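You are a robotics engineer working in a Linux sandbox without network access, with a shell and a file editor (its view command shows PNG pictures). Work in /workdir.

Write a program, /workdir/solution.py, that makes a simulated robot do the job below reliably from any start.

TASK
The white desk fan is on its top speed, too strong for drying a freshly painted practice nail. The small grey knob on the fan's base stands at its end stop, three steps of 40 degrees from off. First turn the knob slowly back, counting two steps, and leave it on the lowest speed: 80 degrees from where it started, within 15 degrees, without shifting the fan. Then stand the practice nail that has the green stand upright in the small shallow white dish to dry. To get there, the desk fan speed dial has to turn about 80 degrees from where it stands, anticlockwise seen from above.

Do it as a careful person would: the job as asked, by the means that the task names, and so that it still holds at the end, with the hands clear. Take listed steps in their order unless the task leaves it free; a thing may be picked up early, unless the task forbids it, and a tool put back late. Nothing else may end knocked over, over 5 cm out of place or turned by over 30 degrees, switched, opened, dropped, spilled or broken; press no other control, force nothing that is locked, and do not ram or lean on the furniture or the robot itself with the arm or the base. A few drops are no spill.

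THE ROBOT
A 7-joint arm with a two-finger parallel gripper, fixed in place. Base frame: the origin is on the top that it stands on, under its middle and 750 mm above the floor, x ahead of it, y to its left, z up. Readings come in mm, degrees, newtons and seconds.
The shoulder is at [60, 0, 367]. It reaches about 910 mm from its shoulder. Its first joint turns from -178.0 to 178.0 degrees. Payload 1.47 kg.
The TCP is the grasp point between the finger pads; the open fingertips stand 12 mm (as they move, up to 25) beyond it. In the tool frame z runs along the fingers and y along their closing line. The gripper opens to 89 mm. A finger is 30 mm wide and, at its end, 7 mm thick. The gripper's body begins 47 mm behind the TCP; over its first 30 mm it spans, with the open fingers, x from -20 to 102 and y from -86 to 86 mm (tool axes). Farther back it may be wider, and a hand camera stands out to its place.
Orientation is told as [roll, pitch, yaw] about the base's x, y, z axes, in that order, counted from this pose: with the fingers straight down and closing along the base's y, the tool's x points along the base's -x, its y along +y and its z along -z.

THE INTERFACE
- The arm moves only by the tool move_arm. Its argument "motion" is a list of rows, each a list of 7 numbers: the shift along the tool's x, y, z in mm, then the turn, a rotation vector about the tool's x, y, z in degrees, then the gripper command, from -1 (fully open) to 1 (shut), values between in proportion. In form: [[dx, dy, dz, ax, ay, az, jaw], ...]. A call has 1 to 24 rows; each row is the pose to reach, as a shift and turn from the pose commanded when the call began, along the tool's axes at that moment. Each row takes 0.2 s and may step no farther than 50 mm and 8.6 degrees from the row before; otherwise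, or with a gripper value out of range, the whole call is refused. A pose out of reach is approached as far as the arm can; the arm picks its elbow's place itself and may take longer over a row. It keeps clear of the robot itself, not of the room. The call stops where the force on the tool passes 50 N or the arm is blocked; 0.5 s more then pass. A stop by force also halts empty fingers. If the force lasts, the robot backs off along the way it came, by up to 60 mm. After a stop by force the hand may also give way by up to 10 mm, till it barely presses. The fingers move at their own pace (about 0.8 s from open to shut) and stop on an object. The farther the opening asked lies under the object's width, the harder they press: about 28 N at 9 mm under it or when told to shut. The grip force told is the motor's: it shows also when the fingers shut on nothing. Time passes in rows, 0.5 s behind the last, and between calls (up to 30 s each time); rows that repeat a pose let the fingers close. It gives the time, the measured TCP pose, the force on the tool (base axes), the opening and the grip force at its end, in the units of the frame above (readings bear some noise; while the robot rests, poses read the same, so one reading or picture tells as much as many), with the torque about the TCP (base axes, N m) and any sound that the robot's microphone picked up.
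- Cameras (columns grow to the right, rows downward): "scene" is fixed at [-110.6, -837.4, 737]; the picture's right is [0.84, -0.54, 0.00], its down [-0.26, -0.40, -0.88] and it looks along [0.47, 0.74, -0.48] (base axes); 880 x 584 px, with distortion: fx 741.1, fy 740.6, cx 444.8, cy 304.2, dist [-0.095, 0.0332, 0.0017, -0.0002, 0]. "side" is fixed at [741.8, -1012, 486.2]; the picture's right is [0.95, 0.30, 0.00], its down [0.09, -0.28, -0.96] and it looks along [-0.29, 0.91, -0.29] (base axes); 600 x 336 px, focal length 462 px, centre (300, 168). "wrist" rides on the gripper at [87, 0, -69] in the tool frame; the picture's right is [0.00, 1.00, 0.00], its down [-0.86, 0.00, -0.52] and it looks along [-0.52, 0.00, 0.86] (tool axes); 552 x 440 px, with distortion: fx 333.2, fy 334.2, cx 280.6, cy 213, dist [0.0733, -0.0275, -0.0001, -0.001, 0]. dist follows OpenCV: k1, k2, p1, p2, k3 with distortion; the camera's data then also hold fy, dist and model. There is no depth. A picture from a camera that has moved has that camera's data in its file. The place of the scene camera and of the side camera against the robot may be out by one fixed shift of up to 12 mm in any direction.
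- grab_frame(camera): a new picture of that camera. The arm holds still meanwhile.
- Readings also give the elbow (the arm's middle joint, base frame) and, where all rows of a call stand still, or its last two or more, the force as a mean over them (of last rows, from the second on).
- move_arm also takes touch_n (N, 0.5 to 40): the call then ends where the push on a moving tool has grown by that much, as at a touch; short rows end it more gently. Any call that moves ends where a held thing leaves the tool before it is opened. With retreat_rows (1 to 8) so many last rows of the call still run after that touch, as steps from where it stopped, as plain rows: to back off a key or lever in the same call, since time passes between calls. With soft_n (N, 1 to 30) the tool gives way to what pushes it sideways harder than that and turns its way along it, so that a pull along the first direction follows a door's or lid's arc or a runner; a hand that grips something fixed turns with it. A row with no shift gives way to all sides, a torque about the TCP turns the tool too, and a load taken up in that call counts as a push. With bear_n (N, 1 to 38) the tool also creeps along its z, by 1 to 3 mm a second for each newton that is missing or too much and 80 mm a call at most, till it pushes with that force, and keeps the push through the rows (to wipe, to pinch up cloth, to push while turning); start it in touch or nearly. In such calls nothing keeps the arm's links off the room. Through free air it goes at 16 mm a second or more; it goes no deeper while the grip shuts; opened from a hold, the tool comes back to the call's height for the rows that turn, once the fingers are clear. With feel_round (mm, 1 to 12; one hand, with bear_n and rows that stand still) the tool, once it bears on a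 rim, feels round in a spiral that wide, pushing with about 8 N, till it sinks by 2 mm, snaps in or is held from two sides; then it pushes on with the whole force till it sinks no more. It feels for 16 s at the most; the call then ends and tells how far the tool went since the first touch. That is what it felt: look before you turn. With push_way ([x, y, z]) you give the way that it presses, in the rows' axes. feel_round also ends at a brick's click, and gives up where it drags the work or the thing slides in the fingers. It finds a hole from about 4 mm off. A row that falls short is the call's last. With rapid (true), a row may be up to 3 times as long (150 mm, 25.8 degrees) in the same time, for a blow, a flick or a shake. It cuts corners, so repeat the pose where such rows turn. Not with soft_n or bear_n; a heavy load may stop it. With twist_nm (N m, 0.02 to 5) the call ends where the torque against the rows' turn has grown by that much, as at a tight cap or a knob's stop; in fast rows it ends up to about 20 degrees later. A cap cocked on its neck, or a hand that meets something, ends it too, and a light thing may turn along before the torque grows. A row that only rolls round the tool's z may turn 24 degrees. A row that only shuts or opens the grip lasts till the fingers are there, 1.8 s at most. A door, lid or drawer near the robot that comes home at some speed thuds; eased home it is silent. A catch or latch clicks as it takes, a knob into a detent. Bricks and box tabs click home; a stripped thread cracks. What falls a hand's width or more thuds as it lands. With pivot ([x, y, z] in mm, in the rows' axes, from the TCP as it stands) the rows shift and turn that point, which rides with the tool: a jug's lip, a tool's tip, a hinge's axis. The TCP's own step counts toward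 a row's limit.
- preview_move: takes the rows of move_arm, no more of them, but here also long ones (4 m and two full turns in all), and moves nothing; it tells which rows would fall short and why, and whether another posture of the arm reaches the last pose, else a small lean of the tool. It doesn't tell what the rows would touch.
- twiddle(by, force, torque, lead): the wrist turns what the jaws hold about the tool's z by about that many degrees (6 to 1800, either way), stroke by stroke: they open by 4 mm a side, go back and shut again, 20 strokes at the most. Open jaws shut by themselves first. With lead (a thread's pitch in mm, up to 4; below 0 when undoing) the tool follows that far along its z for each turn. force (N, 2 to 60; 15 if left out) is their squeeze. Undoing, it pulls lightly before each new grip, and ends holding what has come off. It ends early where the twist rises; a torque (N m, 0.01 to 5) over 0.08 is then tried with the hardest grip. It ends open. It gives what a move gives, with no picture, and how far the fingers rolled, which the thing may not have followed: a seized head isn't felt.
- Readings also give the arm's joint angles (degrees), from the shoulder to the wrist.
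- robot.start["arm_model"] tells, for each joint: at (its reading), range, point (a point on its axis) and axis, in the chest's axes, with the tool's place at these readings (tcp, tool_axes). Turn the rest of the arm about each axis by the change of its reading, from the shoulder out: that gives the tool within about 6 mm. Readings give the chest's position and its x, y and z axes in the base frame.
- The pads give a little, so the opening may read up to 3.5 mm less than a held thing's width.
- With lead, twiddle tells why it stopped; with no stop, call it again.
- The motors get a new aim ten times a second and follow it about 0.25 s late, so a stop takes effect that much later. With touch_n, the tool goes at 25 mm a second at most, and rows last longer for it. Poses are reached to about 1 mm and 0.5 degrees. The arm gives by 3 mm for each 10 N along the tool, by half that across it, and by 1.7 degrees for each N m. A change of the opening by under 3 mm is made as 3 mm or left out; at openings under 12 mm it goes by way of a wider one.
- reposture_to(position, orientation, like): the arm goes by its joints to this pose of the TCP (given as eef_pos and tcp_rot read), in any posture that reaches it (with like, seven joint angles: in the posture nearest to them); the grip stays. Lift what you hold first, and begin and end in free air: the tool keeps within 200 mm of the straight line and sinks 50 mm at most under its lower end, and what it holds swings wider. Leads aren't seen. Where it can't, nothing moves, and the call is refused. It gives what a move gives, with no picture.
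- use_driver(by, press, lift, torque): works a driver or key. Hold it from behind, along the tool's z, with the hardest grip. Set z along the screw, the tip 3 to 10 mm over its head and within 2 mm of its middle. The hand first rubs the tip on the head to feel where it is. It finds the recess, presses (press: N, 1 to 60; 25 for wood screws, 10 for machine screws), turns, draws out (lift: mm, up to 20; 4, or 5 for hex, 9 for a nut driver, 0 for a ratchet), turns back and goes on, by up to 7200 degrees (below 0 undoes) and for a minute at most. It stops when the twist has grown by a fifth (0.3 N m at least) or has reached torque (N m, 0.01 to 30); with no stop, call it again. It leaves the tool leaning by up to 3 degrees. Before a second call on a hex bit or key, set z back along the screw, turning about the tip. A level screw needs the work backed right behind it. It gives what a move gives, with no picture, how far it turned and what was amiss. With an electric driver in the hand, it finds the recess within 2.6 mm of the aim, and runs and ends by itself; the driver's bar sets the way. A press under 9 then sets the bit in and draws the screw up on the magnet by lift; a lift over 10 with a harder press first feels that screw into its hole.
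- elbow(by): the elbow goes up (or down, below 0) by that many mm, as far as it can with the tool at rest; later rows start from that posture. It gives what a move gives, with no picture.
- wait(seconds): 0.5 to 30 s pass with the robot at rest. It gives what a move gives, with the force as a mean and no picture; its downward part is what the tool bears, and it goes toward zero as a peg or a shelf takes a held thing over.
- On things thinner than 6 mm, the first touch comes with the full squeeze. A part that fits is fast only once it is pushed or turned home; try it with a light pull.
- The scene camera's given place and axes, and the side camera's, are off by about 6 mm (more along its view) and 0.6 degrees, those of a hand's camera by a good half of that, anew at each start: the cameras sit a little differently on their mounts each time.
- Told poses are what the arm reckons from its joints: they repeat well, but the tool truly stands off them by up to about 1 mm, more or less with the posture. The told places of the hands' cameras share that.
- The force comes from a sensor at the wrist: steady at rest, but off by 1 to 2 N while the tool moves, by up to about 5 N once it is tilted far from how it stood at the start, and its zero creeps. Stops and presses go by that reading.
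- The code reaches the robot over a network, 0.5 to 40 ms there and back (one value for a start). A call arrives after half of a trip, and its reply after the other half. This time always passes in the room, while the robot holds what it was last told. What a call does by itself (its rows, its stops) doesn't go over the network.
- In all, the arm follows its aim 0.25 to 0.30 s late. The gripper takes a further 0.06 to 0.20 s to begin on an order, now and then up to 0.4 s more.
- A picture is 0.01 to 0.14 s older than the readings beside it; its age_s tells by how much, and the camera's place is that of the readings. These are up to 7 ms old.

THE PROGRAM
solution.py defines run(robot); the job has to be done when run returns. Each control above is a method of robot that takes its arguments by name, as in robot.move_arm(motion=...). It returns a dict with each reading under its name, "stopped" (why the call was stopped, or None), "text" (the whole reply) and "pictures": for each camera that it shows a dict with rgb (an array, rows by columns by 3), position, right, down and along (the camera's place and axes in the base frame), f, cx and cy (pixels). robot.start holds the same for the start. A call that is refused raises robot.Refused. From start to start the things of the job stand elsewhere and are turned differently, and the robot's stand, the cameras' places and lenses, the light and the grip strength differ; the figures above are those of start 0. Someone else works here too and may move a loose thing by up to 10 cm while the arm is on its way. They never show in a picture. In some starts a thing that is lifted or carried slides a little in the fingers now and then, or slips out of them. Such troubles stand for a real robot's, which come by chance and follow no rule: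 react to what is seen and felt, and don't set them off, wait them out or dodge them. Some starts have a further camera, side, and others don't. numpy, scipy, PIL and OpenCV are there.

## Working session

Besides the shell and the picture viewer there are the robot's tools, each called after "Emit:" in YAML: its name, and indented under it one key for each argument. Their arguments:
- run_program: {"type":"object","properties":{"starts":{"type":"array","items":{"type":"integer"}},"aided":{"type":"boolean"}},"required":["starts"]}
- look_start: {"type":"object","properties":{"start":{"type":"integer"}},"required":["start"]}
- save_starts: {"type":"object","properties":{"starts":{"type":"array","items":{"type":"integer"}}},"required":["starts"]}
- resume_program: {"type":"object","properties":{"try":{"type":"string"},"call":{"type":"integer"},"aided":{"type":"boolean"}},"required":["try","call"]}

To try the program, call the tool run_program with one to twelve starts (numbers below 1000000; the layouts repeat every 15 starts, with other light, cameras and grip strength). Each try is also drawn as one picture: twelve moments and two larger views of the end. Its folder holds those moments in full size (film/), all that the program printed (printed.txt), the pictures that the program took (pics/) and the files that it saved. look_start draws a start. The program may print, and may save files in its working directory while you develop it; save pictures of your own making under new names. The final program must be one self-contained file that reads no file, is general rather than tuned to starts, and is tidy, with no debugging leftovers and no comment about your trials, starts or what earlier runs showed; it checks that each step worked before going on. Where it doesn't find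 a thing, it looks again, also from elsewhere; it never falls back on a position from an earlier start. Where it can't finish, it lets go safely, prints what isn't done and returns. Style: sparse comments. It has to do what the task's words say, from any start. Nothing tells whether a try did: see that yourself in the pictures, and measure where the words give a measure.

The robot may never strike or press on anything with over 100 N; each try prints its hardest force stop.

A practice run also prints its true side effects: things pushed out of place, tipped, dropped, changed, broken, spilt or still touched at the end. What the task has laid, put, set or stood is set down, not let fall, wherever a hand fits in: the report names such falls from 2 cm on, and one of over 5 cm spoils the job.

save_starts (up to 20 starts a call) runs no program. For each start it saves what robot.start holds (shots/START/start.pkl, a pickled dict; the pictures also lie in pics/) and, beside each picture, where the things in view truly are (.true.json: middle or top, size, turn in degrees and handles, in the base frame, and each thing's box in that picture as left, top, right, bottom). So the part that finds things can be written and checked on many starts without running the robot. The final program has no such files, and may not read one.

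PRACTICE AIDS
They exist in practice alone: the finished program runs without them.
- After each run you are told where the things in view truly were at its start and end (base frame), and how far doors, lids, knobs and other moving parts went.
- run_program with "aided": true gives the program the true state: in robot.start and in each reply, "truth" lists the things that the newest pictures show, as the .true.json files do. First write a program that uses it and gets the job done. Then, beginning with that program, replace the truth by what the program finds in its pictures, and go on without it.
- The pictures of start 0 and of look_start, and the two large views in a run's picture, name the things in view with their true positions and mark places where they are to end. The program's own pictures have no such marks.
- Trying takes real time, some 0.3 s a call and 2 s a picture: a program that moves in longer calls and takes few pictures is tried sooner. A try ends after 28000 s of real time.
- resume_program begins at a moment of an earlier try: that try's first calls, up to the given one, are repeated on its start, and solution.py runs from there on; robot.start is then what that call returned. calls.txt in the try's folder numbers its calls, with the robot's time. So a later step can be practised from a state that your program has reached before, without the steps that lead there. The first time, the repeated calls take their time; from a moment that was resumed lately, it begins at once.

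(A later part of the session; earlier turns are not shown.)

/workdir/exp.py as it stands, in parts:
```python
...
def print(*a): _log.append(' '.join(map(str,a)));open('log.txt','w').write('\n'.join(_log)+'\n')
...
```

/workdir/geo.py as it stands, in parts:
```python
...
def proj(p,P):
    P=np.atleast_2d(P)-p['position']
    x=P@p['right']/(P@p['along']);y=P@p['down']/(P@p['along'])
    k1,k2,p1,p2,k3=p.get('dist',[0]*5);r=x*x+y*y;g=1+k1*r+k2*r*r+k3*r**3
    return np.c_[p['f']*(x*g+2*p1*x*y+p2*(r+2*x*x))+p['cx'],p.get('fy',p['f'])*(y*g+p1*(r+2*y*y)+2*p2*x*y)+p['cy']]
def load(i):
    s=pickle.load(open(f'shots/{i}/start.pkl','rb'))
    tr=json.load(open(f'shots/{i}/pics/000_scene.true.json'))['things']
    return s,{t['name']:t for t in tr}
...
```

Emit:
run_program:
  starts: [15,19,20,21,22,24,25,26,27,28]
  aided: true

```text
start 15: the program ran to its end; ended at 74 s after 58 calls; force stops 0; side effects: none; picture: runs/005_start15/film.png
truly, at the start (base frame, mm): desk fan speed dial middle [635.0, 303.0, 48.0], turned to 120.0 degrees (shut 0.0, open 120.0); practice nail on a green stand middle [376.0, 122.0, 16.0], turned -36.0 degrees; trinket dish middle [443.0, -28.0, 12.0], turned 47.0 degrees; desk fan vanes middle [651.0, 324.0, 266.0], turned to 26422.1 degrees (shut 0.0, open 180.0); blue gel pot lid middle [349.0, 265.0, 19.0], turned 14.0 degrees; practice nail on a black stand middle [275.0, 182.0, 16.0], turned 90.0 degrees; blue gel pot middle [349.0, 265.0, 11.0], turned 14.0 degrees; desk fan middle [671.0, 361.0, 201.0], turned -30.0 degrees; kettle switch middle [417.0, 338.0, 38.0], turned to 0.0 degrees (shut 0.0, open 14.0); pink gel pot lid middle [287.0, 273.0, 19.0], turned 2.0 degrees; practice nail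 on a white stand middle [220.0, 182.0, 16.0], turned 90.0 degrees; pink gel pot middle [287.0, 273.0, 11.0], turned 2.0 degrees
truly, at the end (base frame, mm): desk fan speed dial middle [635.0, 303.0, 48.0], turned to 39.7 degrees (shut 0.0, open 120.0); practice nail on a green stand middle [442.0, -28.0, 24.0], turned -46.0 degrees; trinket dish middle [443.0, -28.0, 12.0], turned 47.0 degrees; practice nail on a black stand middle [275.0, 182.0, 16.0], turned 90.0 degrees; blue gel pot lid middle [349.0, 265.0, 19.0], turned 14.0 degrees; practice nail on a white stand middle [220.0, 182.0, 16.0], turned 90.0 degrees; blue gel pot middle [349.0, 265.0, 11.0], turned 14.0 degrees; pink gel pot lid middle [287.0, 273.0, 19.0], turned 2.0 degrees; pink gel pot middle [287.0, 273.0, 11.0], turned 2.0 degrees; kettle switch middle [417.0, 338.0, 38.0], turned to 0.0 degrees (shut 0.0, open 14.0); red gel pot lid middle [225.0, 265.0, 19.0], turned -10.0 degrees; red gel pot middle [225.0, 265.0, 11.0], turned -10.0 degrees; blue case clasp button middle [144.0, 208.0, 8.0], slid to -0.0 (shut 0.0, open 2.0); manicure case middle [112.0, 206.0, 5.0], turned 93.0 degrees; desk fan vanes middle [651.0, 324.0, 266.0], turned to 156474.7 degrees (shut 0.0, open 180.0); desk fan middle [671.0, 361.0, 201.0], turned -30.0 degrees
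truly, parts that move: desk fan speed dial turns from 0 (shut) to 120 (open) degrees: 120 at the start, 39.7 to 120 on the way, 39.7 at the end; desk fan vanes turns from 0 (shut) to 180 (open) degrees: 26422.1 at the start, 26422.1 to 156475 on the way, 156475 at the end; kettle switch turns from 0 (shut) to 14 (open) degrees: 0 at the start, 0 to 0 on the way, 0 at the end; kettle lid turns from 0 (shut) to 82 (open) degrees: -0 at the start, -0 to -0 on the way, -0 at the end; blue case clasp button slides from 0 (shut) to 2 (open) mm: -0 at the start, -0 to -0 on the way, -0 at the end; blue set large clipper elastic slides from 0 (shut) to 6 (open) mm: 2.4 at the start, 2.4 to 2.4 on the way, 2.4 at the end; blue set large nail clipper jaw turns from 0 (shut) to 2 (open) degrees: -0 at the start, -0 to -0 on the way, -0 at the end; blue manicure case lid turns from 0 (shut) to 180 (open) degrees: 180 at the start, 180 to 180 on the way, 180 at the end

start 19: the program ran to its end; ended at 76 s after 58 calls; force stops 0; side effects: none; picture: runs/005_start19/film.png
truly, at the start (base frame, mm): desk fan speed dial middle [635.0, 303.0, 48.0], turned to 120.0 degrees (shut 0.0, open 120.0); practice nail on a green stand middle [347.0, 165.0, 16.0], turned 93.0 degrees; trinket dish middle [391.0, -16.0, 12.0], turned -40.0 degrees; desk fan vanes middle [651.0, 324.0, 266.0], turned to 26379.9 degrees (shut 0.0, open 180.0); blue gel pot lid middle [349.0, 265.0, 19.0], turned 14.0 degrees; kettle switch middle [417.0, 338.0, 38.0], turned to 0.0 degrees (shut 0.0, open 14.0); desk fan middle [671.0, 361.0, 201.0], turned -30.0 degrees; blue gel pot middle [349.0, 265.0, 11.0], turned 14.0 degrees; practice nail on a black stand middle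 [275.0, 182.0, 16.0], turned 90.0 degrees; pink gel pot lid middle [287.0, 273.0, 19.0], turned 2.0 degrees; kettle lid middle [365.0, 436.0, 215.0], turned to -0.0 degrees (shut 0.0, open 82.0); pink gel pot middle [287.0, 273.0, 11.0], turned 2.0 degrees; kettle middle [393.0, 435.0, 114.0], turned 0.0 degrees; practice nail on a white stand middle [220.0, 182.0, 16.0], turned 90.0 degrees; red gel pot lid middle [225.0, 265.0, 19.0], turned -10.0 degrees; red gel pot middle [225.0, 265.0, 11.0], turned -10.0 degrees
truly, at the end (base frame, mm): desk fan speed dial middle [635.0, 302.0, 48.0], turned to 39.7 degrees (shut 0.0, open 120.0); practice nail on a green stand middle [391.0, -16.0, 24.0], turned 92.0 degrees; trinket dish middle [391.0, -16.0, 12.0], turned -40.0 degrees; practice nail on a black stand middle [275.0, 182.0, 16.0], turned 90.0 degrees; practice nail on a white stand middle [220.0, 182.0, 16.0], turned 90.0 degrees; blue gel pot lid middle [349.0, 265.0, 19.0], turned 14.0 degrees; blue gel pot middle [349.0, 265.0, 11.0], turned 14.0 degrees; pink gel pot lid middle [287.0, 273.0, 19.0], turned 2.0 degrees; pink gel pot middle [287.0, 273.0, 11.0], turned 2.0 degrees; red gel pot lid middle [225.0, 265.0, 19.0], turned -10.0 degrees; red gel pot middle [225.0, 265.0, 11.0], turned -10.0 degrees; blue case clasp button middle [144.0, 208.0, 8.0], slid to -0.0 (shut 0.0, open 2.0); blue set large clipper elastic middle [126.0, 192.0, 6.0], slid to 2.4 (shut 0.0, open 6.0); large nail clipper middle [126.0, 190.0, 4.0], turned 93.0 degrees; blue set large nail clipper jaw middle [126.0, 196.0, 6.0], turned to -0.0 degrees (shut 0.0, open 2.0); blue set large nail clipper lever middle [126.0, 197.0, 7.0], turned to -0.0 degrees (shut 0.0,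 open 174.0)
truly, parts that move: desk fan speed dial turns from 0 (shut) to 120 (open) degrees: 120 at the start, 39.7 to 120 on the way, 39.7 at the end; desk fan vanes turns from 0 (shut) to 180 (open) degrees: 26379.9 at the start, 26379.9 to 159625 on the way, 159625 at the end; kettle switch turns from 0 (shut) to 14 (open) degrees: 0 at the start, 0 to 0 on the way, 0 at the end; kettle lid turns from 0 (shut) to 82 (open) degrees: -0 at the start, -0 to -0 on the way, -0 at the end; blue case clasp button slides from 0 (shut) to 2 (open) mm: -0 at the start, -0 to -0 on the way, -0 at the end; blue set large clipper elastic slides from 0 (shut) to 6 (open) mm: 2.4 at the start, 2.4 to 2.4 on the way, 2.4 at the end; blue set large nail clipper jaw turns from 0 (shut) to 2 (open) degrees: -0 at the start, -0 to -0 on the way, -0 at the end; blue set large nail clipper lever turns from 0 (shut) to 174 (open) degrees: -0 at the start, -0 to -0 on the way, -0 at the end

start 20: the program ran to its end; ended at 80 s after 58 calls; force stops 0; side effects: none; picture: runs/005_start20/film.png
truly, at the start (base frame, mm): desk fan speed dial middle [585.0, 303.0, 48.0], turned to 120.0 degrees (shut 0.0, open 120.0); practice nail on a green stand middle [310.0, 165.0, 16.0], turned -163.0 degrees; trinket dish middle [624.0, 2.0, 12.0], turned 106.0 degrees; desk fan vanes middle [601.0, 324.0, 266.0], turned to 26337.8 degrees (shut 0.0, open 180.0); kettle lid middle [315.0, 436.0, 215.0], turned to -0.0 degrees (shut 0.0, open 82.0); desk fan middle [621.0, 361.0, 201.0], turned -30.0 degrees; kettle switch middle [367.0, 338.0, 38.0], turned to 0.0 degrees (shut 0.0, open 14.0); kettle middle [343.0, 435.0, 114.0], turned 0.0 degrees; blue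 gel pot lid middle [299.0, 265.0, 19.0], turned 14.0 degrees; blue gel pot middle [299.0, 265.0, 11.0], turned 14.0 degrees; pink gel pot lid middle [237.0, 273.0, 19.0], turned 2.0 degrees; kettle base middle [312.0, 435.0, 12.0], turned 0.0 degrees; pink gel pot middle [237.0, 273.0, 11.0], turned 2.0 degrees; fan plug middle [555.0, 638.0, 180.0], turned 0.0 degrees; practice nail on a black stand middle [225.0, 182.0, 16.0], turned 90.0 degrees; red gel pot lid middle [175.0, 265.0, 19.0], turned -10.0 degrees
truly, at the end (base frame, mm): desk fan speed dial middle [585.0, 302.0, 48.0], turned to 39.1 degrees (shut 0.0, open 120.0); practice nail on a green stand middle [455.0, 92.0, 16.0], turned -168.0 degrees; trinket dish middle [624.0, 2.0, 12.0], turned 106.0 degrees; desk fan vanes middle [601.0, 324.0, 266.0], turned to 157000.2 degrees (shut 0.0, open 180.0); desk fan middle [621.0, 361.0, 201.0], turned -30.0 degrees; blue gel pot lid middle [299.0, 265.0, 19.0], turned 14.0 degrees; kettle switch middle [367.0, 338.0, 38.0], turned to 0.0 degrees (shut 0.0, open 14.0); blue gel pot middle [299.0, 265.0, 11.0], turned 14.0 degrees
truly, parts that move: desk fan speed dial turns from 0 (shut) to 120 (open) degrees: 120 at the start, 39.1 to 120 on the way, 39.1 at the end; desk fan vanes turns from 0 (shut) to 180 (open) degrees: 26337.8 at the start, 26337.8 to 157000 on the way, 157000 at the end; kettle lid turns from 0 (shut) to 82 (open) degrees: -0 at the start, -0 to -0 on the way, -0 at the end; kettle switch turns from 0 (shut) to 14 (open) degrees: 0 at the start, 0 to 0 on the way, 0 at the end; sixty second key slides from 0 (shut) to 2 (open) mm: -0 at the start, -0 to -0 on the way, -0 at the end; blue case clasp button slides from 0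 (shut) to 2 (open) mm: -0 at the start, -0 to -0 on the way, -0 at the end

start 21: the program ran to its end; ended at 76 s after 58 calls; force stops 0; side effects: none; picture: runs/005_start21/film.png
truly, at the start (base frame, mm): desk fan speed dial middle [635.0, 303.0, 48.0], turned to 120.0 degrees (shut 0.0, open 120.0); practice nail on a green stand middle [399.0, 191.0, 16.0], turned 99.0 degrees; trinket dish middle [313.0, 35.0, 12.0], turned -71.0 degrees; desk fan vanes middle [651.0, 324.0, 266.0], turned to 26126.9 degrees (shut 0.0, open 180.0); kettle switch middle [417.0, 338.0, 38.0], turned to 0.0 degrees (shut 0.0, open 14.0); blue gel pot lid middle [349.0, 265.0, 19.0], turned 14.0 degrees; desk fan middle [671.0, 361.0, 201.0], turned -30.0 degrees; blue gel pot middle [349.0, 265.0, 11.0], turned 14.0 degrees; kettle lid middle [365.0, 436.0, 215.0], turned to -0.0 degrees (shut 0.0, open 82.0); practice nail on a black stand middle [275.0, 182.0, 16.0], turned 90.0 degrees; pink gel pot lid middle [287.0, 273.0, 19.0], turned 2.0 degrees; pink gel pot middle [287.0, 273.0, 11.0], turned 2.0 degrees; kettle middle [393.0, 435.0, 114.0], turned 0.0 degrees; practice nail on a white stand middle [220.0, 182.0, 16.0], turned 90.0 degrees; red gel pot lid middle [225.0, 265.0, 19.0], turned -10.0 degrees; red gel pot middle [225.0, 265.0, 11.0], turned -10.0 degrees
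truly, at the end (base frame, mm): desk fan speed dial middle [635.0, 303.0, 48.0], turned to 39.6 degrees (shut 0.0, open 120.0); practice nail on a green stand middle [313.0, 35.0, 24.0], turned 99.0 degrees; trinket dish middle [313.0, 35.0, 12.0], turned -71.0 degrees; practice nail on a black stand middle [275.0, 182.0, 16.0], turned 90.0 degrees; practice nail on a white stand middle [220.0, 182.0, 16.0], turned 90.0 degrees; blue gel pot lid middle [349.0, 265.0, 19.0], turned 14.0 degrees; blue gel pot middle [349.0, 265.0, 11.0], turned 14.0 degrees; pink gel pot lid middle [287.0, 273.0, 19.0], turned 2.0 degrees; pink gel pot middle [287.0, 273.0, 11.0], turned 2.0 degrees; red gel pot lid middle [225.0, 265.0, 19.0], turned -10.0 degrees; blue set large clipper elastic middle [126.0, 192.0, 6.0], slid to 2.4 (shut 0.0, open 6.0); large nail clipper middle [126.0, 190.0, 4.0], turned 93.0 degrees; red gel pot middle [225.0, 265.0, 11.0], turned -10.0 degrees; blue set large nail clipper jaw middle [126.0, 196.0, 6.0], turned to -0.0 degrees (shut 0.0, open 2.0); blue set large nail clipper lever middle [126.0, 197.0, 7.0], turned to -0.0 degrees (shut 0.0, open 174.0); blue set spare elastic middle [112.0, 192.0, 3.0], slid to -0.0 (shut 0.0, open 6.0)
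truly, parts that move: desk fan speed dial turns from 0 (shut) to 120 (open) degrees: 120 at the start, 39.6 to 120 on the way, 39.6 at the end; desk fan vanes turns from 0 (shut) to 180 (open) degrees: 26126.9 at the start, 26126.9 to 159857 on the way, 159857 at the end; kettle switch turns from 0 (shut) to 14 (open) degrees: 0 at the start, 0 to 0 on the way, 0 at the end; kettle lid turns from 0 (shut) to 82 (open) degrees: -0 at the start, -0 to -0 on the way, -0 at the end; blue case clasp button slides from 0 (shut) to 2 (open) mm: -0 at the start, -0 to -0 on the way, -0 at the end; blue set large clipper elastic slides from 0 (shut) to 6 (open) mm: 2.4 at the start, 2.4 to 2.4 on the way, 2.4 at the end; blue set large nail clipper lever turns from 0 (shut) to 174 (open) degrees: -0 at the start, -0 to -0 on the way, -0 at the end; blue set large nail clipper jaw turns from 0 (shut) to 2 (open) degrees: -0 at the start, -0 to -0 on the way, -0 at the end

start 22: the program ran to its end; ended at 76 s after 58 calls; force stops 0; side effects: none; picture: runs/005_start22/film.png
truly, at the start (base frame, mm): desk fan speed dial middle [685.0, 303.0, 48.0], turned to 120.0 degrees (shut 0.0, open 120.0); practice nail on a green stand middle [370.0, 105.0, 16.0], turned 125.0 degrees; trinket dish middle [301.0, -23.0, 12.0], turned -99.0 degrees; practice nail on a black stand middle [325.0, 182.0, 16.0], turned 90.0 degrees; practice nail on a white stand middle [270.0, 182.0, 16.0], turned 90.0 degrees; blue gel pot lid middle [399.0, 265.0, 19.0], turned 14.0 degrees; pink gel pot lid middle [337.0, 273.0, 19.0], turned 2.0 degrees; blue gel pot middle [399.0, 265.0, 11.0], turned 14.0 degrees; pink gel pot middle [337.0, 273.0, 11.0], turned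 2.0 degrees; red gel pot lid middle [275.0, 265.0, 19.0], turned -10.0 degrees; red gel pot middle [275.0, 265.0, 11.0], turned -10.0 degrees; blue case clasp button middle [194.0, 208.0, 8.0], slid to -0.0 (shut 0.0, open 2.0); kettle switch middle [467.0, 338.0, 38.0], turned to 0.0 degrees (shut 0.0, open 14.0); blue set large clipper elastic middle [176.0, 192.0, 6.0], slid to 2.4 (shut 0.0, open 6.0); blue set large nail clipper lever middle [176.0, 197.0, 7.0], turned to -0.0 degrees (shut 0.0, open 174.0); kettle lid middle [415.0, 436.0, 215.0], turned to -0.0 degrees (shut 0.0, open 82.0)
truly, at the end (base frame, mm): desk fan speed dial middle [685.0, 303.0, 48.0], turned to 39.2 degrees (shut 0.0, open 120.0); practice nail on a green stand middle [302.0, -23.0, 24.0], turned 114.0 degrees; trinket dish middle [301.0, -23.0, 12.0], turned -99.0 degrees; practice nail on a black stand middle [325.0, 182.0, 16.0], turned 90.0 degrees; practice nail on a white stand middle [270.0, 182.0, 16.0], turned 90.0 degrees; blue set large clipper elastic middle [176.0, 192.0, 6.0], slid to 2.4 (shut 0.0, open 6.0); large nail clipper middle [176.0, 190.0, 4.0], turned 93.0 degrees; blue set large nail clipper jaw middle [176.0, 196.0, 6.0], turned to -0.0 degrees (shut 0.0, open 2.0); blue set large nail clipper lever middle [176.0, 197.0, 7.0], turned to -0.0 degrees (shut 0.0, open 174.0); blue case clasp button middle [194.0, 208.0, 8.0], slid to -0.0 (shut 0.0, open 2.0); manicure case middle [162.0, 206.0, 5.0], turned 93.0 degrees; red gel pot lid middle [275.0, 265.0, 19.0], turned -10.0 degrees; red gel pot middle [275.0, 265.0, 11.0], turned -10.0 degrees; pink gel pot lid middle [337.0, 273.0, 19.0], turned 2.0 degrees; pink gel pot middle [337.0, 273.0,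 11.0], turned 2.0 degrees; blue gel pot lid middle [399.0, 265.0, 19.0], turned 14.0 degrees
truly, parts that move: desk fan speed dial turns from 0 (shut) to 120 (open) degrees: 120 at the start, 39.2 to 120 on the way, 39.2 at the end; blue case clasp button slides from 0 (shut) to 2 (open) mm: -0 at the start, -0 to -0 on the way, -0 at the end; kettle switch turns from 0 (shut) to 14 (open) degrees: 0 at the start, 0 to 0 on the way, 0 at the end; blue set large clipper elastic slides from 0 (shut) to 6 (open) mm: 2.4 at the start, 2.4 to 2.4 on the way, 2.4 at the end; blue set large nail clipper lever turns from 0 (shut) to 174 (open) degrees: -0 at the start, -0 to -0 on the way, -0 at the end; kettle lid turns from 0 (shut) to 82 (open) degrees: -0 at the start, -0 to -0 on the way, -0 at the end; desk fan vanes turns from 0 (shut) to 180 (open) degrees: 67734.7 at the start, 67734.7 to 160015 on the way, 160015 at the end; blue set large nail clipper jaw turns from 0 (shut) to 2 (open) degrees: -0 at the start, -0 to -0 on the way, -0 at the end

start 24: the program ran to its end; ended at 74 s after 58 calls; force stops 0; side effects: none; picture: runs/005_start24/film.png
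truly, at the start (base frame, mm): desk fan speed dial middle [685.0, 303.0, 48.0], turned to 120.0 degrees (shut 0.0, open 120.0); practice nail on a green stand middle [405.0, 82.0, 16.0], turned -41.0 degrees; trinket dish middle [619.0, 77.0, 12.0], turned 55.0 degrees; practice nail on a black stand middle [325.0, 182.0, 16.0], turned 90.0 degrees; practice nail on a white stand middle [270.0, 182.0, 16.0], turned 90.0 degrees
truly, at the end (base frame, mm): desk fan speed dial middle [685.0, 303.0, 48.0], turned to 39.5 degrees (shut 0.0, open 120.0); practice nail on a green stand middle [618.0, 77.0, 24.0], turned -41.0 degrees; trinket dish middle [619.0, 77.0, 12.0], turned 55.0 degrees; desk fan vanes middle [701.0, 324.0, 266.0], turned to 149437.5 degrees (shut 0.0, open 180.0); desk fan middle [721.0, 361.0, 201.0], turned -30.0 degrees; blue gel pot lid middle [399.0, 265.0, 19.0], turned 14.0 degrees; blue gel pot middle [399.0, 265.0, 11.0], turned 14.0 degrees; kettle switch middle [467.0, 338.0, 38.0], turned to 0.0 degrees (shut 0.0, open 14.0); practice nail on a black stand middle [325.0, 182.0, 16.0], turned 90.0 degrees; pink gel pot lid middle [337.0, 273.0, 19.0], turned 2.0 degrees; pink gel pot middle [337.0, 273.0, 11.0], turned 2.0 degrees; practice nail on a white stand middle [270.0, 182.0, 16.0], turned 90.0 degrees; kettle middle [443.0, 435.0, 114.0], turned 0.0 degrees; red gel pot lid middle [275.0, 265.0, 19.0], turned -10.0 degrees; red gel pot middle [275.0, 265.0, 11.0], turned -10.0 degrees; kettle lid middle [415.0, 436.0, 215.0], turned to -0.0 degrees (shut 0.0, open 82.0)
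truly, parts that move: desk fan speed dial turns from 0 (shut) to 120 (open) degrees: 120 at the start, 39.5 to 120 on the way, 39.5 at the end; desk fan vanes turns from 0 (shut) to 180 (open) degrees: 56903.2 at the start, 56903.2 to 149438 on the way, 149438 at the end; kettle switch turns from 0 (shut) to 14 (open) degrees: 0 at the start, 0 to 0 on the way, 0 at the end; kettle lid turns from 0 (shut) to 82 (open) degrees: -0 at the start, -0 to -0 on the way, -0 at the end; blue case clasp button slides from 0 (shut) to 2 (open) mm: -0 at the start, -0 to -0 on the way, -0 at the end; blue set large clipper elastic slides from 0 (shut) to 6 (open) mm: 2.4 at the start, 2.4 to 2.4 on the way, 2.4 at the end; blue set large nail clipper lever turns from 0 (shut) to 174 (open) degrees: -0 at the start, -0 to -0 on the way, -0 at the end; blue set large nail clipper jaw turns from 0 (shut) to 2 (open) degrees: -0 at the start, -0 to -0 on the way, -0 at the end

start 25: the program ran to its end; ended at 75 s after 58 calls; force stops 0; side effects: none; picture: runs/005_start25/film.png
truly, at the start (base frame, mm): desk fan speed dial middle [635.0, 303.0, 48.0], turned to 120.0 degrees (shut 0.0, open 120.0); practice nail on a green stand middle [384.0, 136.0, 16.0], turned 143.0 degrees; trinket dish middle [399.0, -7.0, 12.0], turned 12.0 degrees; kettle lid middle [365.0, 436.0, 215.0], turned to -0.0 degrees (shut 0.0, open 82.0); desk fan vanes middle [651.0, 324.0, 266.0], turned to 26253.4 degrees (shut 0.0, open 180.0); kettle middle [393.0, 435.0, 114.0], turned 0.0 degrees; kettle switch middle [417.0, 338.0, 38.0], turned to 0.0 degrees (shut 0.0, open 14.0); blue gel pot lid middle [349.0, 265.0, 19.0], turned 14.0 degrees; desk fan middle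 [671.0, 361.0, 201.0], turned -30.0 degrees; blue gel pot middle [349.0, 265.0, 11.0], turned 14.0 degrees; pink gel pot lid middle [287.0, 273.0, 19.0], turned 2.0 degrees; kettle base middle [362.0, 435.0, 12.0], turned 0.0 degrees; pink gel pot middle [287.0, 273.0, 11.0], turned 2.0 degrees; sixty second key middle [167.0, 395.0, 88.0], slid to -0.0 (shut 0.0, open 2.0); red gel pot lid middle [225.0, 265.0, 19.0], turned -10.0 degrees; practice nail on a black stand middle [275.0, 182.0, 16.0], turned 90.0 degrees
truly, at the end (base frame, mm): desk fan speed dial middle [635.0, 302.0, 48.0], turned to 39.5 degrees (shut 0.0, open 120.0); practice nail on a green stand middle [400.0, -8.0, 24.0], turned 152.0 degrees; trinket dish middle [399.0, -7.0, 12.0], turned 12.0 degrees; practice nail on a black stand middle [275.0, 182.0, 16.0], turned 90.0 degrees; practice nail on a white stand middle [220.0, 182.0, 16.0], turned 90.0 degrees; blue gel pot lid middle [349.0, 265.0, 19.0], turned 14.0 degrees; blue gel pot middle [349.0, 265.0, 11.0], turned 14.0 degrees; pink gel pot lid middle [287.0, 273.0, 19.0], turned 2.0 degrees; pink gel pot middle [287.0, 273.0, 11.0], turned 2.0 degrees; red gel pot lid middle [225.0, 265.0, 19.0], turned -10.0 degrees; red gel pot middle [225.0, 265.0, 11.0], turned -10.0 degrees; blue case clasp button middle [144.0, 208.0, 8.0], slid to -0.0 (shut 0.0, open 2.0); kettle switch middle [417.0, 338.0, 38.0], turned to 0.0 degrees (shut 0.0, open 14.0); blue set large clipper elastic middle [126.0, 192.0, 6.0], slid to 2.4 (shut 0.0, open 6.0); large nail clipper middle [126.0, 190.0, 4.0], turned 93.0 degrees; blue set large nail clipper jaw middle [126.0, 196.0, 6.0], turned to -0.0 degrees (shut 0.0, open 2.0)
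truly, parts that move: desk fan speed dial turns from 0 (shut) to 120 (open) degrees: 120 at the start, 39.5 to 120 on the way, 39.5 at the end; kettle lid turns from 0 (shut) to 82 (open) degrees: -0 at the start, -0 to -0 on the way, -0 at the end; desk fan vanes turns from 0 (shut) to 180 (open) degrees: 26253.4 at the start, 26253.4 to 153507 on the way, 153507 at the end; kettle switch turns from 0 (shut) to 14 (open) degrees: 0 at the start, 0 to 0 on the way, 0 at the end; sixty second key slides from 0 (shut) to 2 (open) mm: -0 at the start, -0 to -0 on the way, -0 at the end; blue case clasp button slides from 0 (shut) to 2 (open) mm: -0 at the start, -0 to -0 on the way, -0 at the end; blue set large clipper elastic slides from 0 (shut) to 6 (open) mm: 2.4 at the start, 2.4 to 2.4 on the way, 2.4 at the end; blue set large nail clipper jaw turns from 0 (shut) to 2 (open) degrees: -0 at the start, -0 to -0 on the way, -0 at the end

start 26: the program ran to its end; ended at 74 s after 58 calls; force stops 0; side effects: none; picture: runs/005_start26/film.png
truly, at the start (base frame, mm): desk fan speed dial middle [635.0, 303.0, 48.0], turned to 120.0 degrees (shut 0.0, open 120.0); practice nail on a green stand middle [450.0, 181.0, 16.0], turned -78.0 degrees; trinket dish middle [595.0, 23.0, 12.0], turned 119.0 degrees; practice nail on a black stand middle [275.0, 182.0, 16.0], turned 90.0 degrees; desk fan vanes middle [651.0, 324.0, 266.0], turned to 26801.6 degrees (shut 0.0, open 180.0); blue gel pot lid middle [349.0, 265.0, 19.0], turned 14.0 degrees; practice nail on a white stand middle [220.0, 182.0, 16.0], turned 90.0 degrees; blue gel pot middle [349.0, 265.0, 11.0], turned 14.0 degrees
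truly, at the end (base frame, mm): desk fan speed dial middle [635.0, 303.0, 48.0], turned to 39.9 degrees (shut 0.0, open 120.0); practice nail on a green stand middle [596.0, 23.0, 24.0], turned -78.0 degrees; trinket dish middle [595.0, 23.0, 12.0], turned 119.0 degrees; desk fan vanes middle [651.0, 324.0, 266.0], turned to 151757.0 degrees (shut 0.0, open 180.0); desk fan middle [671.0, 361.0, 201.0], turned -30.0 degrees; blue gel pot lid middle [349.0, 265.0, 19.0], turned 14.0 degrees; blue gel pot middle [349.0, 265.0, 11.0], turned 14.0 degrees; kettle switch middle [417.0, 338.0, 38.0], turned to 0.0 degrees (shut 0.0, open 14.0); practice nail on a black stand middle [275.0, 182.0, 16.0], turned 90.0 degrees; pink gel pot lid middle [287.0, 273.0, 19.0], turned 2.0 degrees; pink gel pot middle [287.0, 273.0, 11.0], turned 2.0 degrees; practice nail on a white stand middle [220.0, 182.0, 16.0], turned 90.0 degrees
truly, parts that move: desk fan speed dial turns from 0 (shut) to 120 (open) degrees: 120 at the start, 39.9 to 120 on the way, 39.9 at the end; desk fan vanes turns from 0 (shut) to 180 (open) degrees: 26801.6 at the start, 26801.6 to 151757 on the way, 151757 at the end; kettle switch turns from 0 (shut) to 14 (open) degrees: 0 at the start, 0 to 0 on the way, 0 at the end; kettle lid turns from 0 (shut) to 82 (open) degrees: -0 at the start, -0 to -0 on the way, -0 at the end; blue case clasp button slides from 0 (shut) to 2 (open) mm: -0 at the start, -0 to -0 on the way, -0 at the end

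start 27: the program ran to its end; ended at 83 s after 58 calls; force stops 0; side effects: none; picture: runs/005_start27/film.png
truly, at the start (base frame, mm): desk fan speed dial middle [635.0, 303.0, 48.0], turned to 120.0 degrees (shut 0.0, open 120.0); practice nail on a green stand middle [357.0, 183.0, 16.0], turned 44.0 degrees; trinket dish middle [676.0, 12.0, 12.0], turned 38.0 degrees; kettle lid middle [365.0, 436.0, 215.0], turned to -0.0 degrees (shut 0.0, open 82.0); desk fan vanes middle [651.0, 324.0, 266.0], turned to 26379.9 degrees (shut 0.0, open 180.0); kettle switch middle [417.0, 338.0, 38.0], turned to 0.0 degrees (shut 0.0, open 14.0); kettle middle [393.0, 435.0, 114.0], turned 0.0 degrees; blue gel pot lid middle [349.0, 265.0, 19.0], turned 14.0 degrees; desk fan middle [671.0, 361.0, 201.0], turned -30.0 degrees; blue gel pot middle [349.0, 265.0, 11.0], turned 14.0 degrees; pink gel pot lid middle [287.0, 273.0, 19.0], turned 2.0 degrees; pink gel pot middle [287.0, 273.0, 11.0], turned 2.0 degrees; kettle base middle [362.0, 435.0, 12.0], turned 0.0 degrees; practice nail on a black stand middle [275.0, 182.0, 16.0], turned 90.0 degrees; red gel pot lid middle [225.0, 265.0, 19.0], turned -10.0 degrees; red gel pot middle [225.0, 265.0, 11.0], turned -10.0 degrees
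truly, at the end (base frame, mm): desk fan speed dial middle [635.0, 302.0, 48.0], turned to 40.0 degrees (shut 0.0, open 120.0); practice nail on a green stand middle [676.0, 13.0, 24.0], turned 41.0 degrees; trinket dish middle [676.0, 12.0, 12.0], turned 38.0 degrees; desk fan vanes middle [651.0, 324.0, 266.0], turned to 281069.1 degrees (shut 0.0, open 180.0); desk fan middle [671.0, 361.0, 201.0], turned -30.0 degrees; kettle switch middle [417.0, 338.0, 38.0], turned to 0.0 degrees (shut 0.0, open 14.0); blue gel pot lid middle [349.0, 265.0, 19.0], turned 14.0 degrees; blue gel pot middle [349.0, 265.0, 11.0], turned 14.0 degrees; practice nail on a black stand middle [275.0, 182.0, 16.0], turned 90.0 degrees
truly, parts that move: desk fan speed dial turns from 0 (shut) to 120 (open) degrees: 120 at the start, 40 to 120 on the way, 40 at the end; kettle lid turns from 0 (shut) to 82 (open) degrees: -0 at the start, -0 to -0 on the way, -0 at the end; desk fan vanes turns from 0 (shut) to 180 (open) degrees: 26379.9 at the start, 26379.9 to 281069 on the way, 281069 at the end; kettle switch turns from 0 (shut) to 14 (open) degrees: 0 at the start, 0 to 0 on the way, 0 at the end; blue case clasp button slides from 0 (shut) to 2 (open) mm: -0 at the start, -0 to -0 on the way, -0 at the end; sixty second key slides from 0 (shut) to 2 (open) mm: -0 at the start, -0 to -0 on the way, -0 at the end; blue set large clipper elastic slides from 0 (shut) to 6 (open) mm: 2.4 at the start, 2.4 to 2.4 on the way, 2.4 at the end; blue set large nail clipper lever turns from 0 (shut) to 174 (open) degrees: -0 at the start, -0 to -0 on the way, -0 at the end

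start 28: the program ran to its end; ended at 83 s after 58 calls; force stops 0; side effects: none; picture: runs/005_start28/film.png
truly, at the start (base frame, mm): desk fan speed dial middle [635.0, 303.0, 48.0], turned to 120.0 degrees (shut 0.0, open 120.0); practice nail on a green stand middle [387.0, 188.0, 16.0], turned 112.0 degrees; trinket dish middle [697.0, -24.0, 12.0], turned 175.0 degrees; practice nail on a black stand middle [275.0, 182.0, 16.0], turned 90.0 degrees; desk fan vanes middle [651.0, 324.0, 266.0], turned to 26506.4 degrees (shut 0.0, open 180.0); blue gel pot lid middle [349.0, 265.0, 19.0], turned 14.0 degrees; blue gel pot middle [349.0, 265.0, 11.0], turned 14.0 degrees; practice nail on a white stand middle [220.0, 182.0, 16.0], turned 90.0 degrees; pink gel pot lid middle [287.0, 273.0, 19.0], turned 2.0 degrees; kettle switch middle [417.0, 338.0, 38.0], turned to 0.0 degrees (shut 0.0, open 14.0); pink gel pot middle [287.0, 273.0, 11.0], turned 2.0 degrees; red gel pot lid middle [225.0, 265.0, 19.0], turned -10.0 degrees
truly, at the end (base frame, mm): desk fan speed dial middle [635.0, 302.0, 48.0], turned to 40.0 degrees (shut 0.0, open 120.0); practice nail on a green stand middle [696.0, -23.0, 24.0], turned 126.0 degrees; trinket dish middle [697.0, -24.0, 12.0], turned 175.0 degrees; desk fan vanes middle [651.0, 324.0, 266.0], turned to 281324.9 degrees (shut 0.0, open 180.0); desk fan middle [671.0, 361.0, 201.0], turned -30.0 degrees
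truly, parts that move: desk fan speed dial turns from 0 (shut) to 120 (open) degrees: 120 at the start, 40 to 120 on the way, 40 at the end; desk fan vanes turns from 0 (shut) to 180 (open) degrees: 26506.4 at the start, 26506.4 to 281325 on the way, 281325 at the end; kettle switch turns from 0 (shut) to 14 (open) degrees: 0 at the start, 0 to 0 on the way, 0 at the end; kettle lid turns from 0 (shut) to 82 (open) degrees: -0 at the start, -0 to -0 on the way, -0 at the end; blue case clasp button slides from 0 (shut) to 2 (open) mm: -0 at the start, -0 to -0 on the way, -0 at the end; blue set large clipper elastic slides from 0 (shut) to 6 (open) mm: 2.4 at the start, 2.4 to 2.4 on the way, 2.4 at the end; blue set large nail clipper lever turns from 0 (shut) to 174 (open) degrees: -0 at the start, -0 to -0 on the way, -0 at the end; blue set large nail clipper jaw turns from 0 (shut) to 2 (open) degrees: -0 at the start, -0 to -0 on the way, -0 at the end
```

```bash
cd /workdir; for s in 15 19 20 21 22 24 25 26 27 28; do d=runs/005_start$s; echo "== $s" $(grep '^carry' $d/log.txt | sed -e 's/.*\[\(.*\)\]/\1/' | awk '{printf "%s/%s ", $3,$4}') $(grep -E '^(n190|n85)' $d/log.txt | sed 's/.*N \[\([^]]*\)\].*/\1;/') $(grep -E '^(survey2|n_end)' $d/log.txt | sed 's/.*D \[\([^]]*\)\].*/\1;/'); done; grep -E '^(carry|lift)' runs/005_start20/log.txt | cut -c1-200; for s in 20 15 22; do grep -E '^(tilt|pre |turn)' runs/005_start$s/log.txt | grep err | sed 's/err.*\] \(F\)/\1/' | cut -c1-150; done
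```

```text
== 15 -9.4/0 -10.4/0 -10./0 -9.4/0 -9.7/0 -10.5/0 -10.3/0 -9.9/0 376. 122. 16.; 361. 41. 16.; 443. -28. 12.; 443. -28. 12.;
== 19 -9.4/1 -9.3/1 -9.3/1 -9.2/1 -9.8/1 -9.3/1 -9.8/1 -10./1 347. 165. 16.; 315. 121. 16.; 391. -16. 12.; 391. -16. 12.;
== 20 -10.2/0 -10.2/0 -9.3/0 -41.3/0 -41./0 -41.4/0 -41.1/0 -40.3/0 310. 165. 16.; 310. 165. 16.; 624. 2. 12.; 624. 2. 12.;
== 21 -10.5/0 -10.1/0 -10.1/0 -9.9/0 -9.7/0 -9.5/0 -9.7/0 -9.9/0 399. 191. 16.; 399. 191. 16.; 313. 35. 12.; 313. 35. 12.;
== 22 -9.3/0 -9.6/0 -9.5/0 -10.3/0 -9.9/0 -9.9/0 -10.3/0 -9.8/0 370. 105. 16.; 370. 105. 16.; 301. -23. 12.; 301. -23. 12.;
== 24 -10.1/0 -9.7/0 -10.5/0 -10.5/0 -10.3/0 -10.1/0 -10./0 -10.2/0 405. 82. 16.; 405. 82. 16.; 619. 77. 12.; 619. 77. 12.;
== 25 -9.8/0 -9.8/0 -10.1/0 -10.2/0 -10./0 -9.7/0 -9.6/0 -10.2/0 384. 136. 16.; 460. 176. 16.; 399. -7. 12.; 399. -7. 12.;
== 26 -9.8/0 -9.4/0 -9.1/0 -8.9/0 -9.8/0 -9./0 -8.8/0 -9./0 450. 181. 16.; 450. 181. 16.; 595. 23. 12.; 595. 23. 12.;
== 27 -10.5/0 -10.4/0 -10.3/0 -10.5/0 -9.9/0 -10.1/0 -10.6/0 -9.9/0 357. 183. 16.; 298. 108. 16.; 676. 12. 12.; 676. 12. 12.;
== 28 -9.5/0 -9.8/0 -9.8/0 -9.9/0 -9.7/0 -10./0 -9.8/0 -9.6/0 387. 188. 16.; 326. 120. 16.; 697. -24. 12.; 697. -24. 12.;
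lift  61.0 [310.2, 165.0, 57.5] err [0.2 0.  0. ] [0.  0.1 0. ] F [0.1, 0.2, 0.2] [-0.02, 0.02, 0.0] 31.7 23.9 [ 65  16 -21 159  44   8  91] {}
carry None 62.3 [  0.2   0.3 -10.2] 0 31.7 None
carry None 63.5 [  0.4  -0.2 -10.2] 0 31.7 None
carry None 64.7 [ 0.3  0.3 -9.3] 0 31.7 None
carry stopped in row 3: the held thing left the tool; the commanded pose is now the measured one 66.0 [-12.4   9.  -41.3] 0 20.2 None
carry None 67.2 [-51.1  29.2 -41. ] 0 20.2 None
carry None 68.4 [-89.9  49.4 -41.4] 0 20.2 None
carry None 69.6 [-129.6   69.8  -41.1] 0 20.2 None
carry None 70.8 [-168.4   89.9  -40.3] 0 20.2 None
tilt  16.8 [546.4, 235.1, 124.9] F [-0.2, -0.1, 0.0] [0.0, 0.0, 0.0] 51.8 0.0 [ 10  27  10 127 114  30  29] {}
pre  18.8 [535.0, 279.5, 105.3] F [0.0, -0.2, 0.2] [0.02, 0.01, 0.02] 51.8 0.0 [ 70  37 -36 124 174  23  31] {}
turn 65  28.2 [580.8, 294.6, 66.3] F [0.91, -0.1, 0.39] [0.04, 0.36, -0.04] 31.3 23.9 [ 46  46 -26 113 119  48  40] {}
turn 105  33.2 [586.9, 293.9, 66.2] F [-2.91, 0.57, 1.22] [-0.06, -0.08, 0.03] 31.3 23.9 [ 36  59 -30  89  84  76  39] {'heard': 'click'}
tilt  16.9 [595.8, 235.5, 124.6] F [-0.3, -0.3, 0.2] [0.01, -0.03, -0.01] 52.1 0.0 [  2  34  17 117 104  26  36] {}
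pre  18.8 [585.5, 278.5, 104.8] F [-0.1, -1.0, -0.2] [0.07, -0.03, 0.08] 52.1 0.0 [ 50  38 -20 114 175  19  20] {}
turn 65  28.1 [631.1, 293.5, 66.0] F [1.32, -0.69, 0.47] [0.12, 0.14, -0.02] 31.2 27.4 [ 32  49 -13 102 110  41  43] {}
turn 105  33.0 [637.6, 293.0, 66.1] F [-0.77, -2.78, -0.11] [0.04, -0.1, -0.02] 31.2 27.6 [ 24  64 -17  73  73  72  47] {'heard': 'click'}
tilt  17.9 [645.6, 235.4, 125.1] F [1.7, -1.5, 1.7] [-0.01, 0.3, 0.24] 51.8 0.1 [  4  39  13 108  96  27  44] {}
pre  19.9 [636.0, 278.6, 106.4] F [1.9, 0.2, 1.8] [-0.11, 0.43, 0.05] 51.8 0.0 [ 37  42 -11 102 173  14  15] {}
turn 65  28.9 [681.5, 293.9, 67.0] F [5.86, -3.54, 1.28] [0.0, 0.5, 0.13] 31.3 28.0 [20 54  0 90 96 34 50] {}
turn 105  33.9 [687.6, 293.3, 67.2] F [1.79, -4.98, 0.95] [0.12, -0.08, -0.04] 31.3 27.8 [14 74 -7 52 60 73 58] {'heard': 'click'}
```

```bash
cd /workdir; cat > data.py <<'E'
import pickle,glob,numpy as np,cv2
np.set_printoptions(precision=2,suppress=True,linewidth=200)
RUNS=sorted(glob.glob('runs/00[45]_start*'))
def get(d,n):
    r,s=pickle.load(open(f'{d}/{n}.pkl','rb'))
    T={}
    for t in r.get('truth',[]):
        for k in('dial','green stand','dish'):
            if t['name'].endswith(k):T[k]=t
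    return list(r['pictures'].values())[0],T,s
def sheet(t,cols,f='pics/a.png'):
    t=list(t)
    while len(t)%cols:t.append(t[0]*0)
    cv2.imwrite(f,np.vstack([np.hstack(t[i:i+cols]) for i in range(0,len(t),cols)])[...,::-1])
E
python3 - <<'E'
from data import *
from geo import proj
t=[]
for d in RUNS:
    p,T,s=get(d,'survey2');im=cv2.GaussianBlur(p['rgb'].astype(np.float32),(0,0),1)+4
    def c(P):
        u,v=proj(p,np.array(P,float))[0].round().astype(int);x=im[v,u];return f'{x[1]:3.0f} {np.log(x[0]/x[1]):5.2f} {np.log(x[2]/x[1]):5.2f} |'
    K=np.array(T['dial']['centre']);N=np.array(T['green stand']['centre']);D=np.array(T['dish']['centre'])
    print(d[-2:],'desk',c([500,180,0]),'dish',c(D),'green',c(N+[0,-8,-13]),'knob',c(K),'base',c(K+[70,0,-33]))
    t.append(cv2.resize(p['rgb'],(368,293)))
sheet(t[:8],4)
E
```

```text
t1 desk 112  0.43 -0.54 | dish 210 -0.00 -0.11 | green 109 -0.18 -0.34 | knob 138 -0.03 -0.05 | base 234 -0.02 -0.09 |
14 desk  86  0.45 -0.59 | dish 170 -0.04 -0.10 | green 114 -0.42 -0.28 | knob  83 -0.06 -0.04 | base 183 -0.04 -0.08 |
t3 desk  72  0.39 -0.46 | dish 127 -0.08 -0.04 | green  89 -0.40 -0.18 | knob  77 -0.09  0.03 | base 151 -0.07 -0.01 |
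t8 desk  93  0.42 -0.45 | dish 205 -0.04 -0.03 | green  71 -0.46 -0.27 | knob  95 -0.06  0.02 | base 198 -0.05 -0.01 |
15 desk  89  0.43 -0.52 | dish 176 -0.05 -0.05 | green 121 -0.31 -0.18 | knob 105 -0.07  0.02 | base 184 -0.06 -0.02 |
19 desk  90  0.44 -0.56 | dish 185 -0.04 -0.10 | green 109 -0.41 -0.28 | knob  76 -0.06 -0.06 | base 185 -0.04 -0.08 |
20 desk  79  0.42 -0.52 | dish 141 -0.04 -0.10 | green  78 -0.19 -0.31 | knob  91 -0.04 -0.02 | base 166 -0.04 -0.06 |
21 desk  92  0.38 -0.45 | dish 183 -0.08 -0.01 | green 123 -0.43 -0.16 | knob  85 -0.10  0.06 | base 193 -0.08  0.02 |
22 desk  88  0.44 -0.58 | dish 177 -0.04 -0.06 | green 107 -0.37 -0.22 | knob  73 -0.06 -0.01 | base 178 -0.05 -0.04 |
24 desk  75  0.51 -0.65 | dish 156  0.02 -0.11 | green  96 -0.27 -0.25 | knob  72  0.01 -0.06 | base 157  0.01 -0.09 |
25 desk  96  0.41 -0.48 | dish 197 -0.05 -0.03 | green 116 -0.42 -0.19 | knob  85 -0.09  0.03 | base 196 -0.07 -0.01 |
26 desk  89  0.39 -0.48 | dish 167 -0.07 -0.02 | green 119 -0.40 -0.18 | knob 109 -0.07  0.05 | base 189 -0.07  0.00 |
27 desk  84  0.45 -0.55 | dish 176 -0.03 -0.08 | green 112 -0.40 -0.25 | knob  83 -0.05 -0.02 | base 181 -0.04 -0.05 |
28 desk  86  0.44 -0.50 | dish 176 -0.03 -0.05 | green 105 -0.42 -0.24 | knob  93 -0.06 -0.00 | base 180 -0.04 -0.03 |
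```

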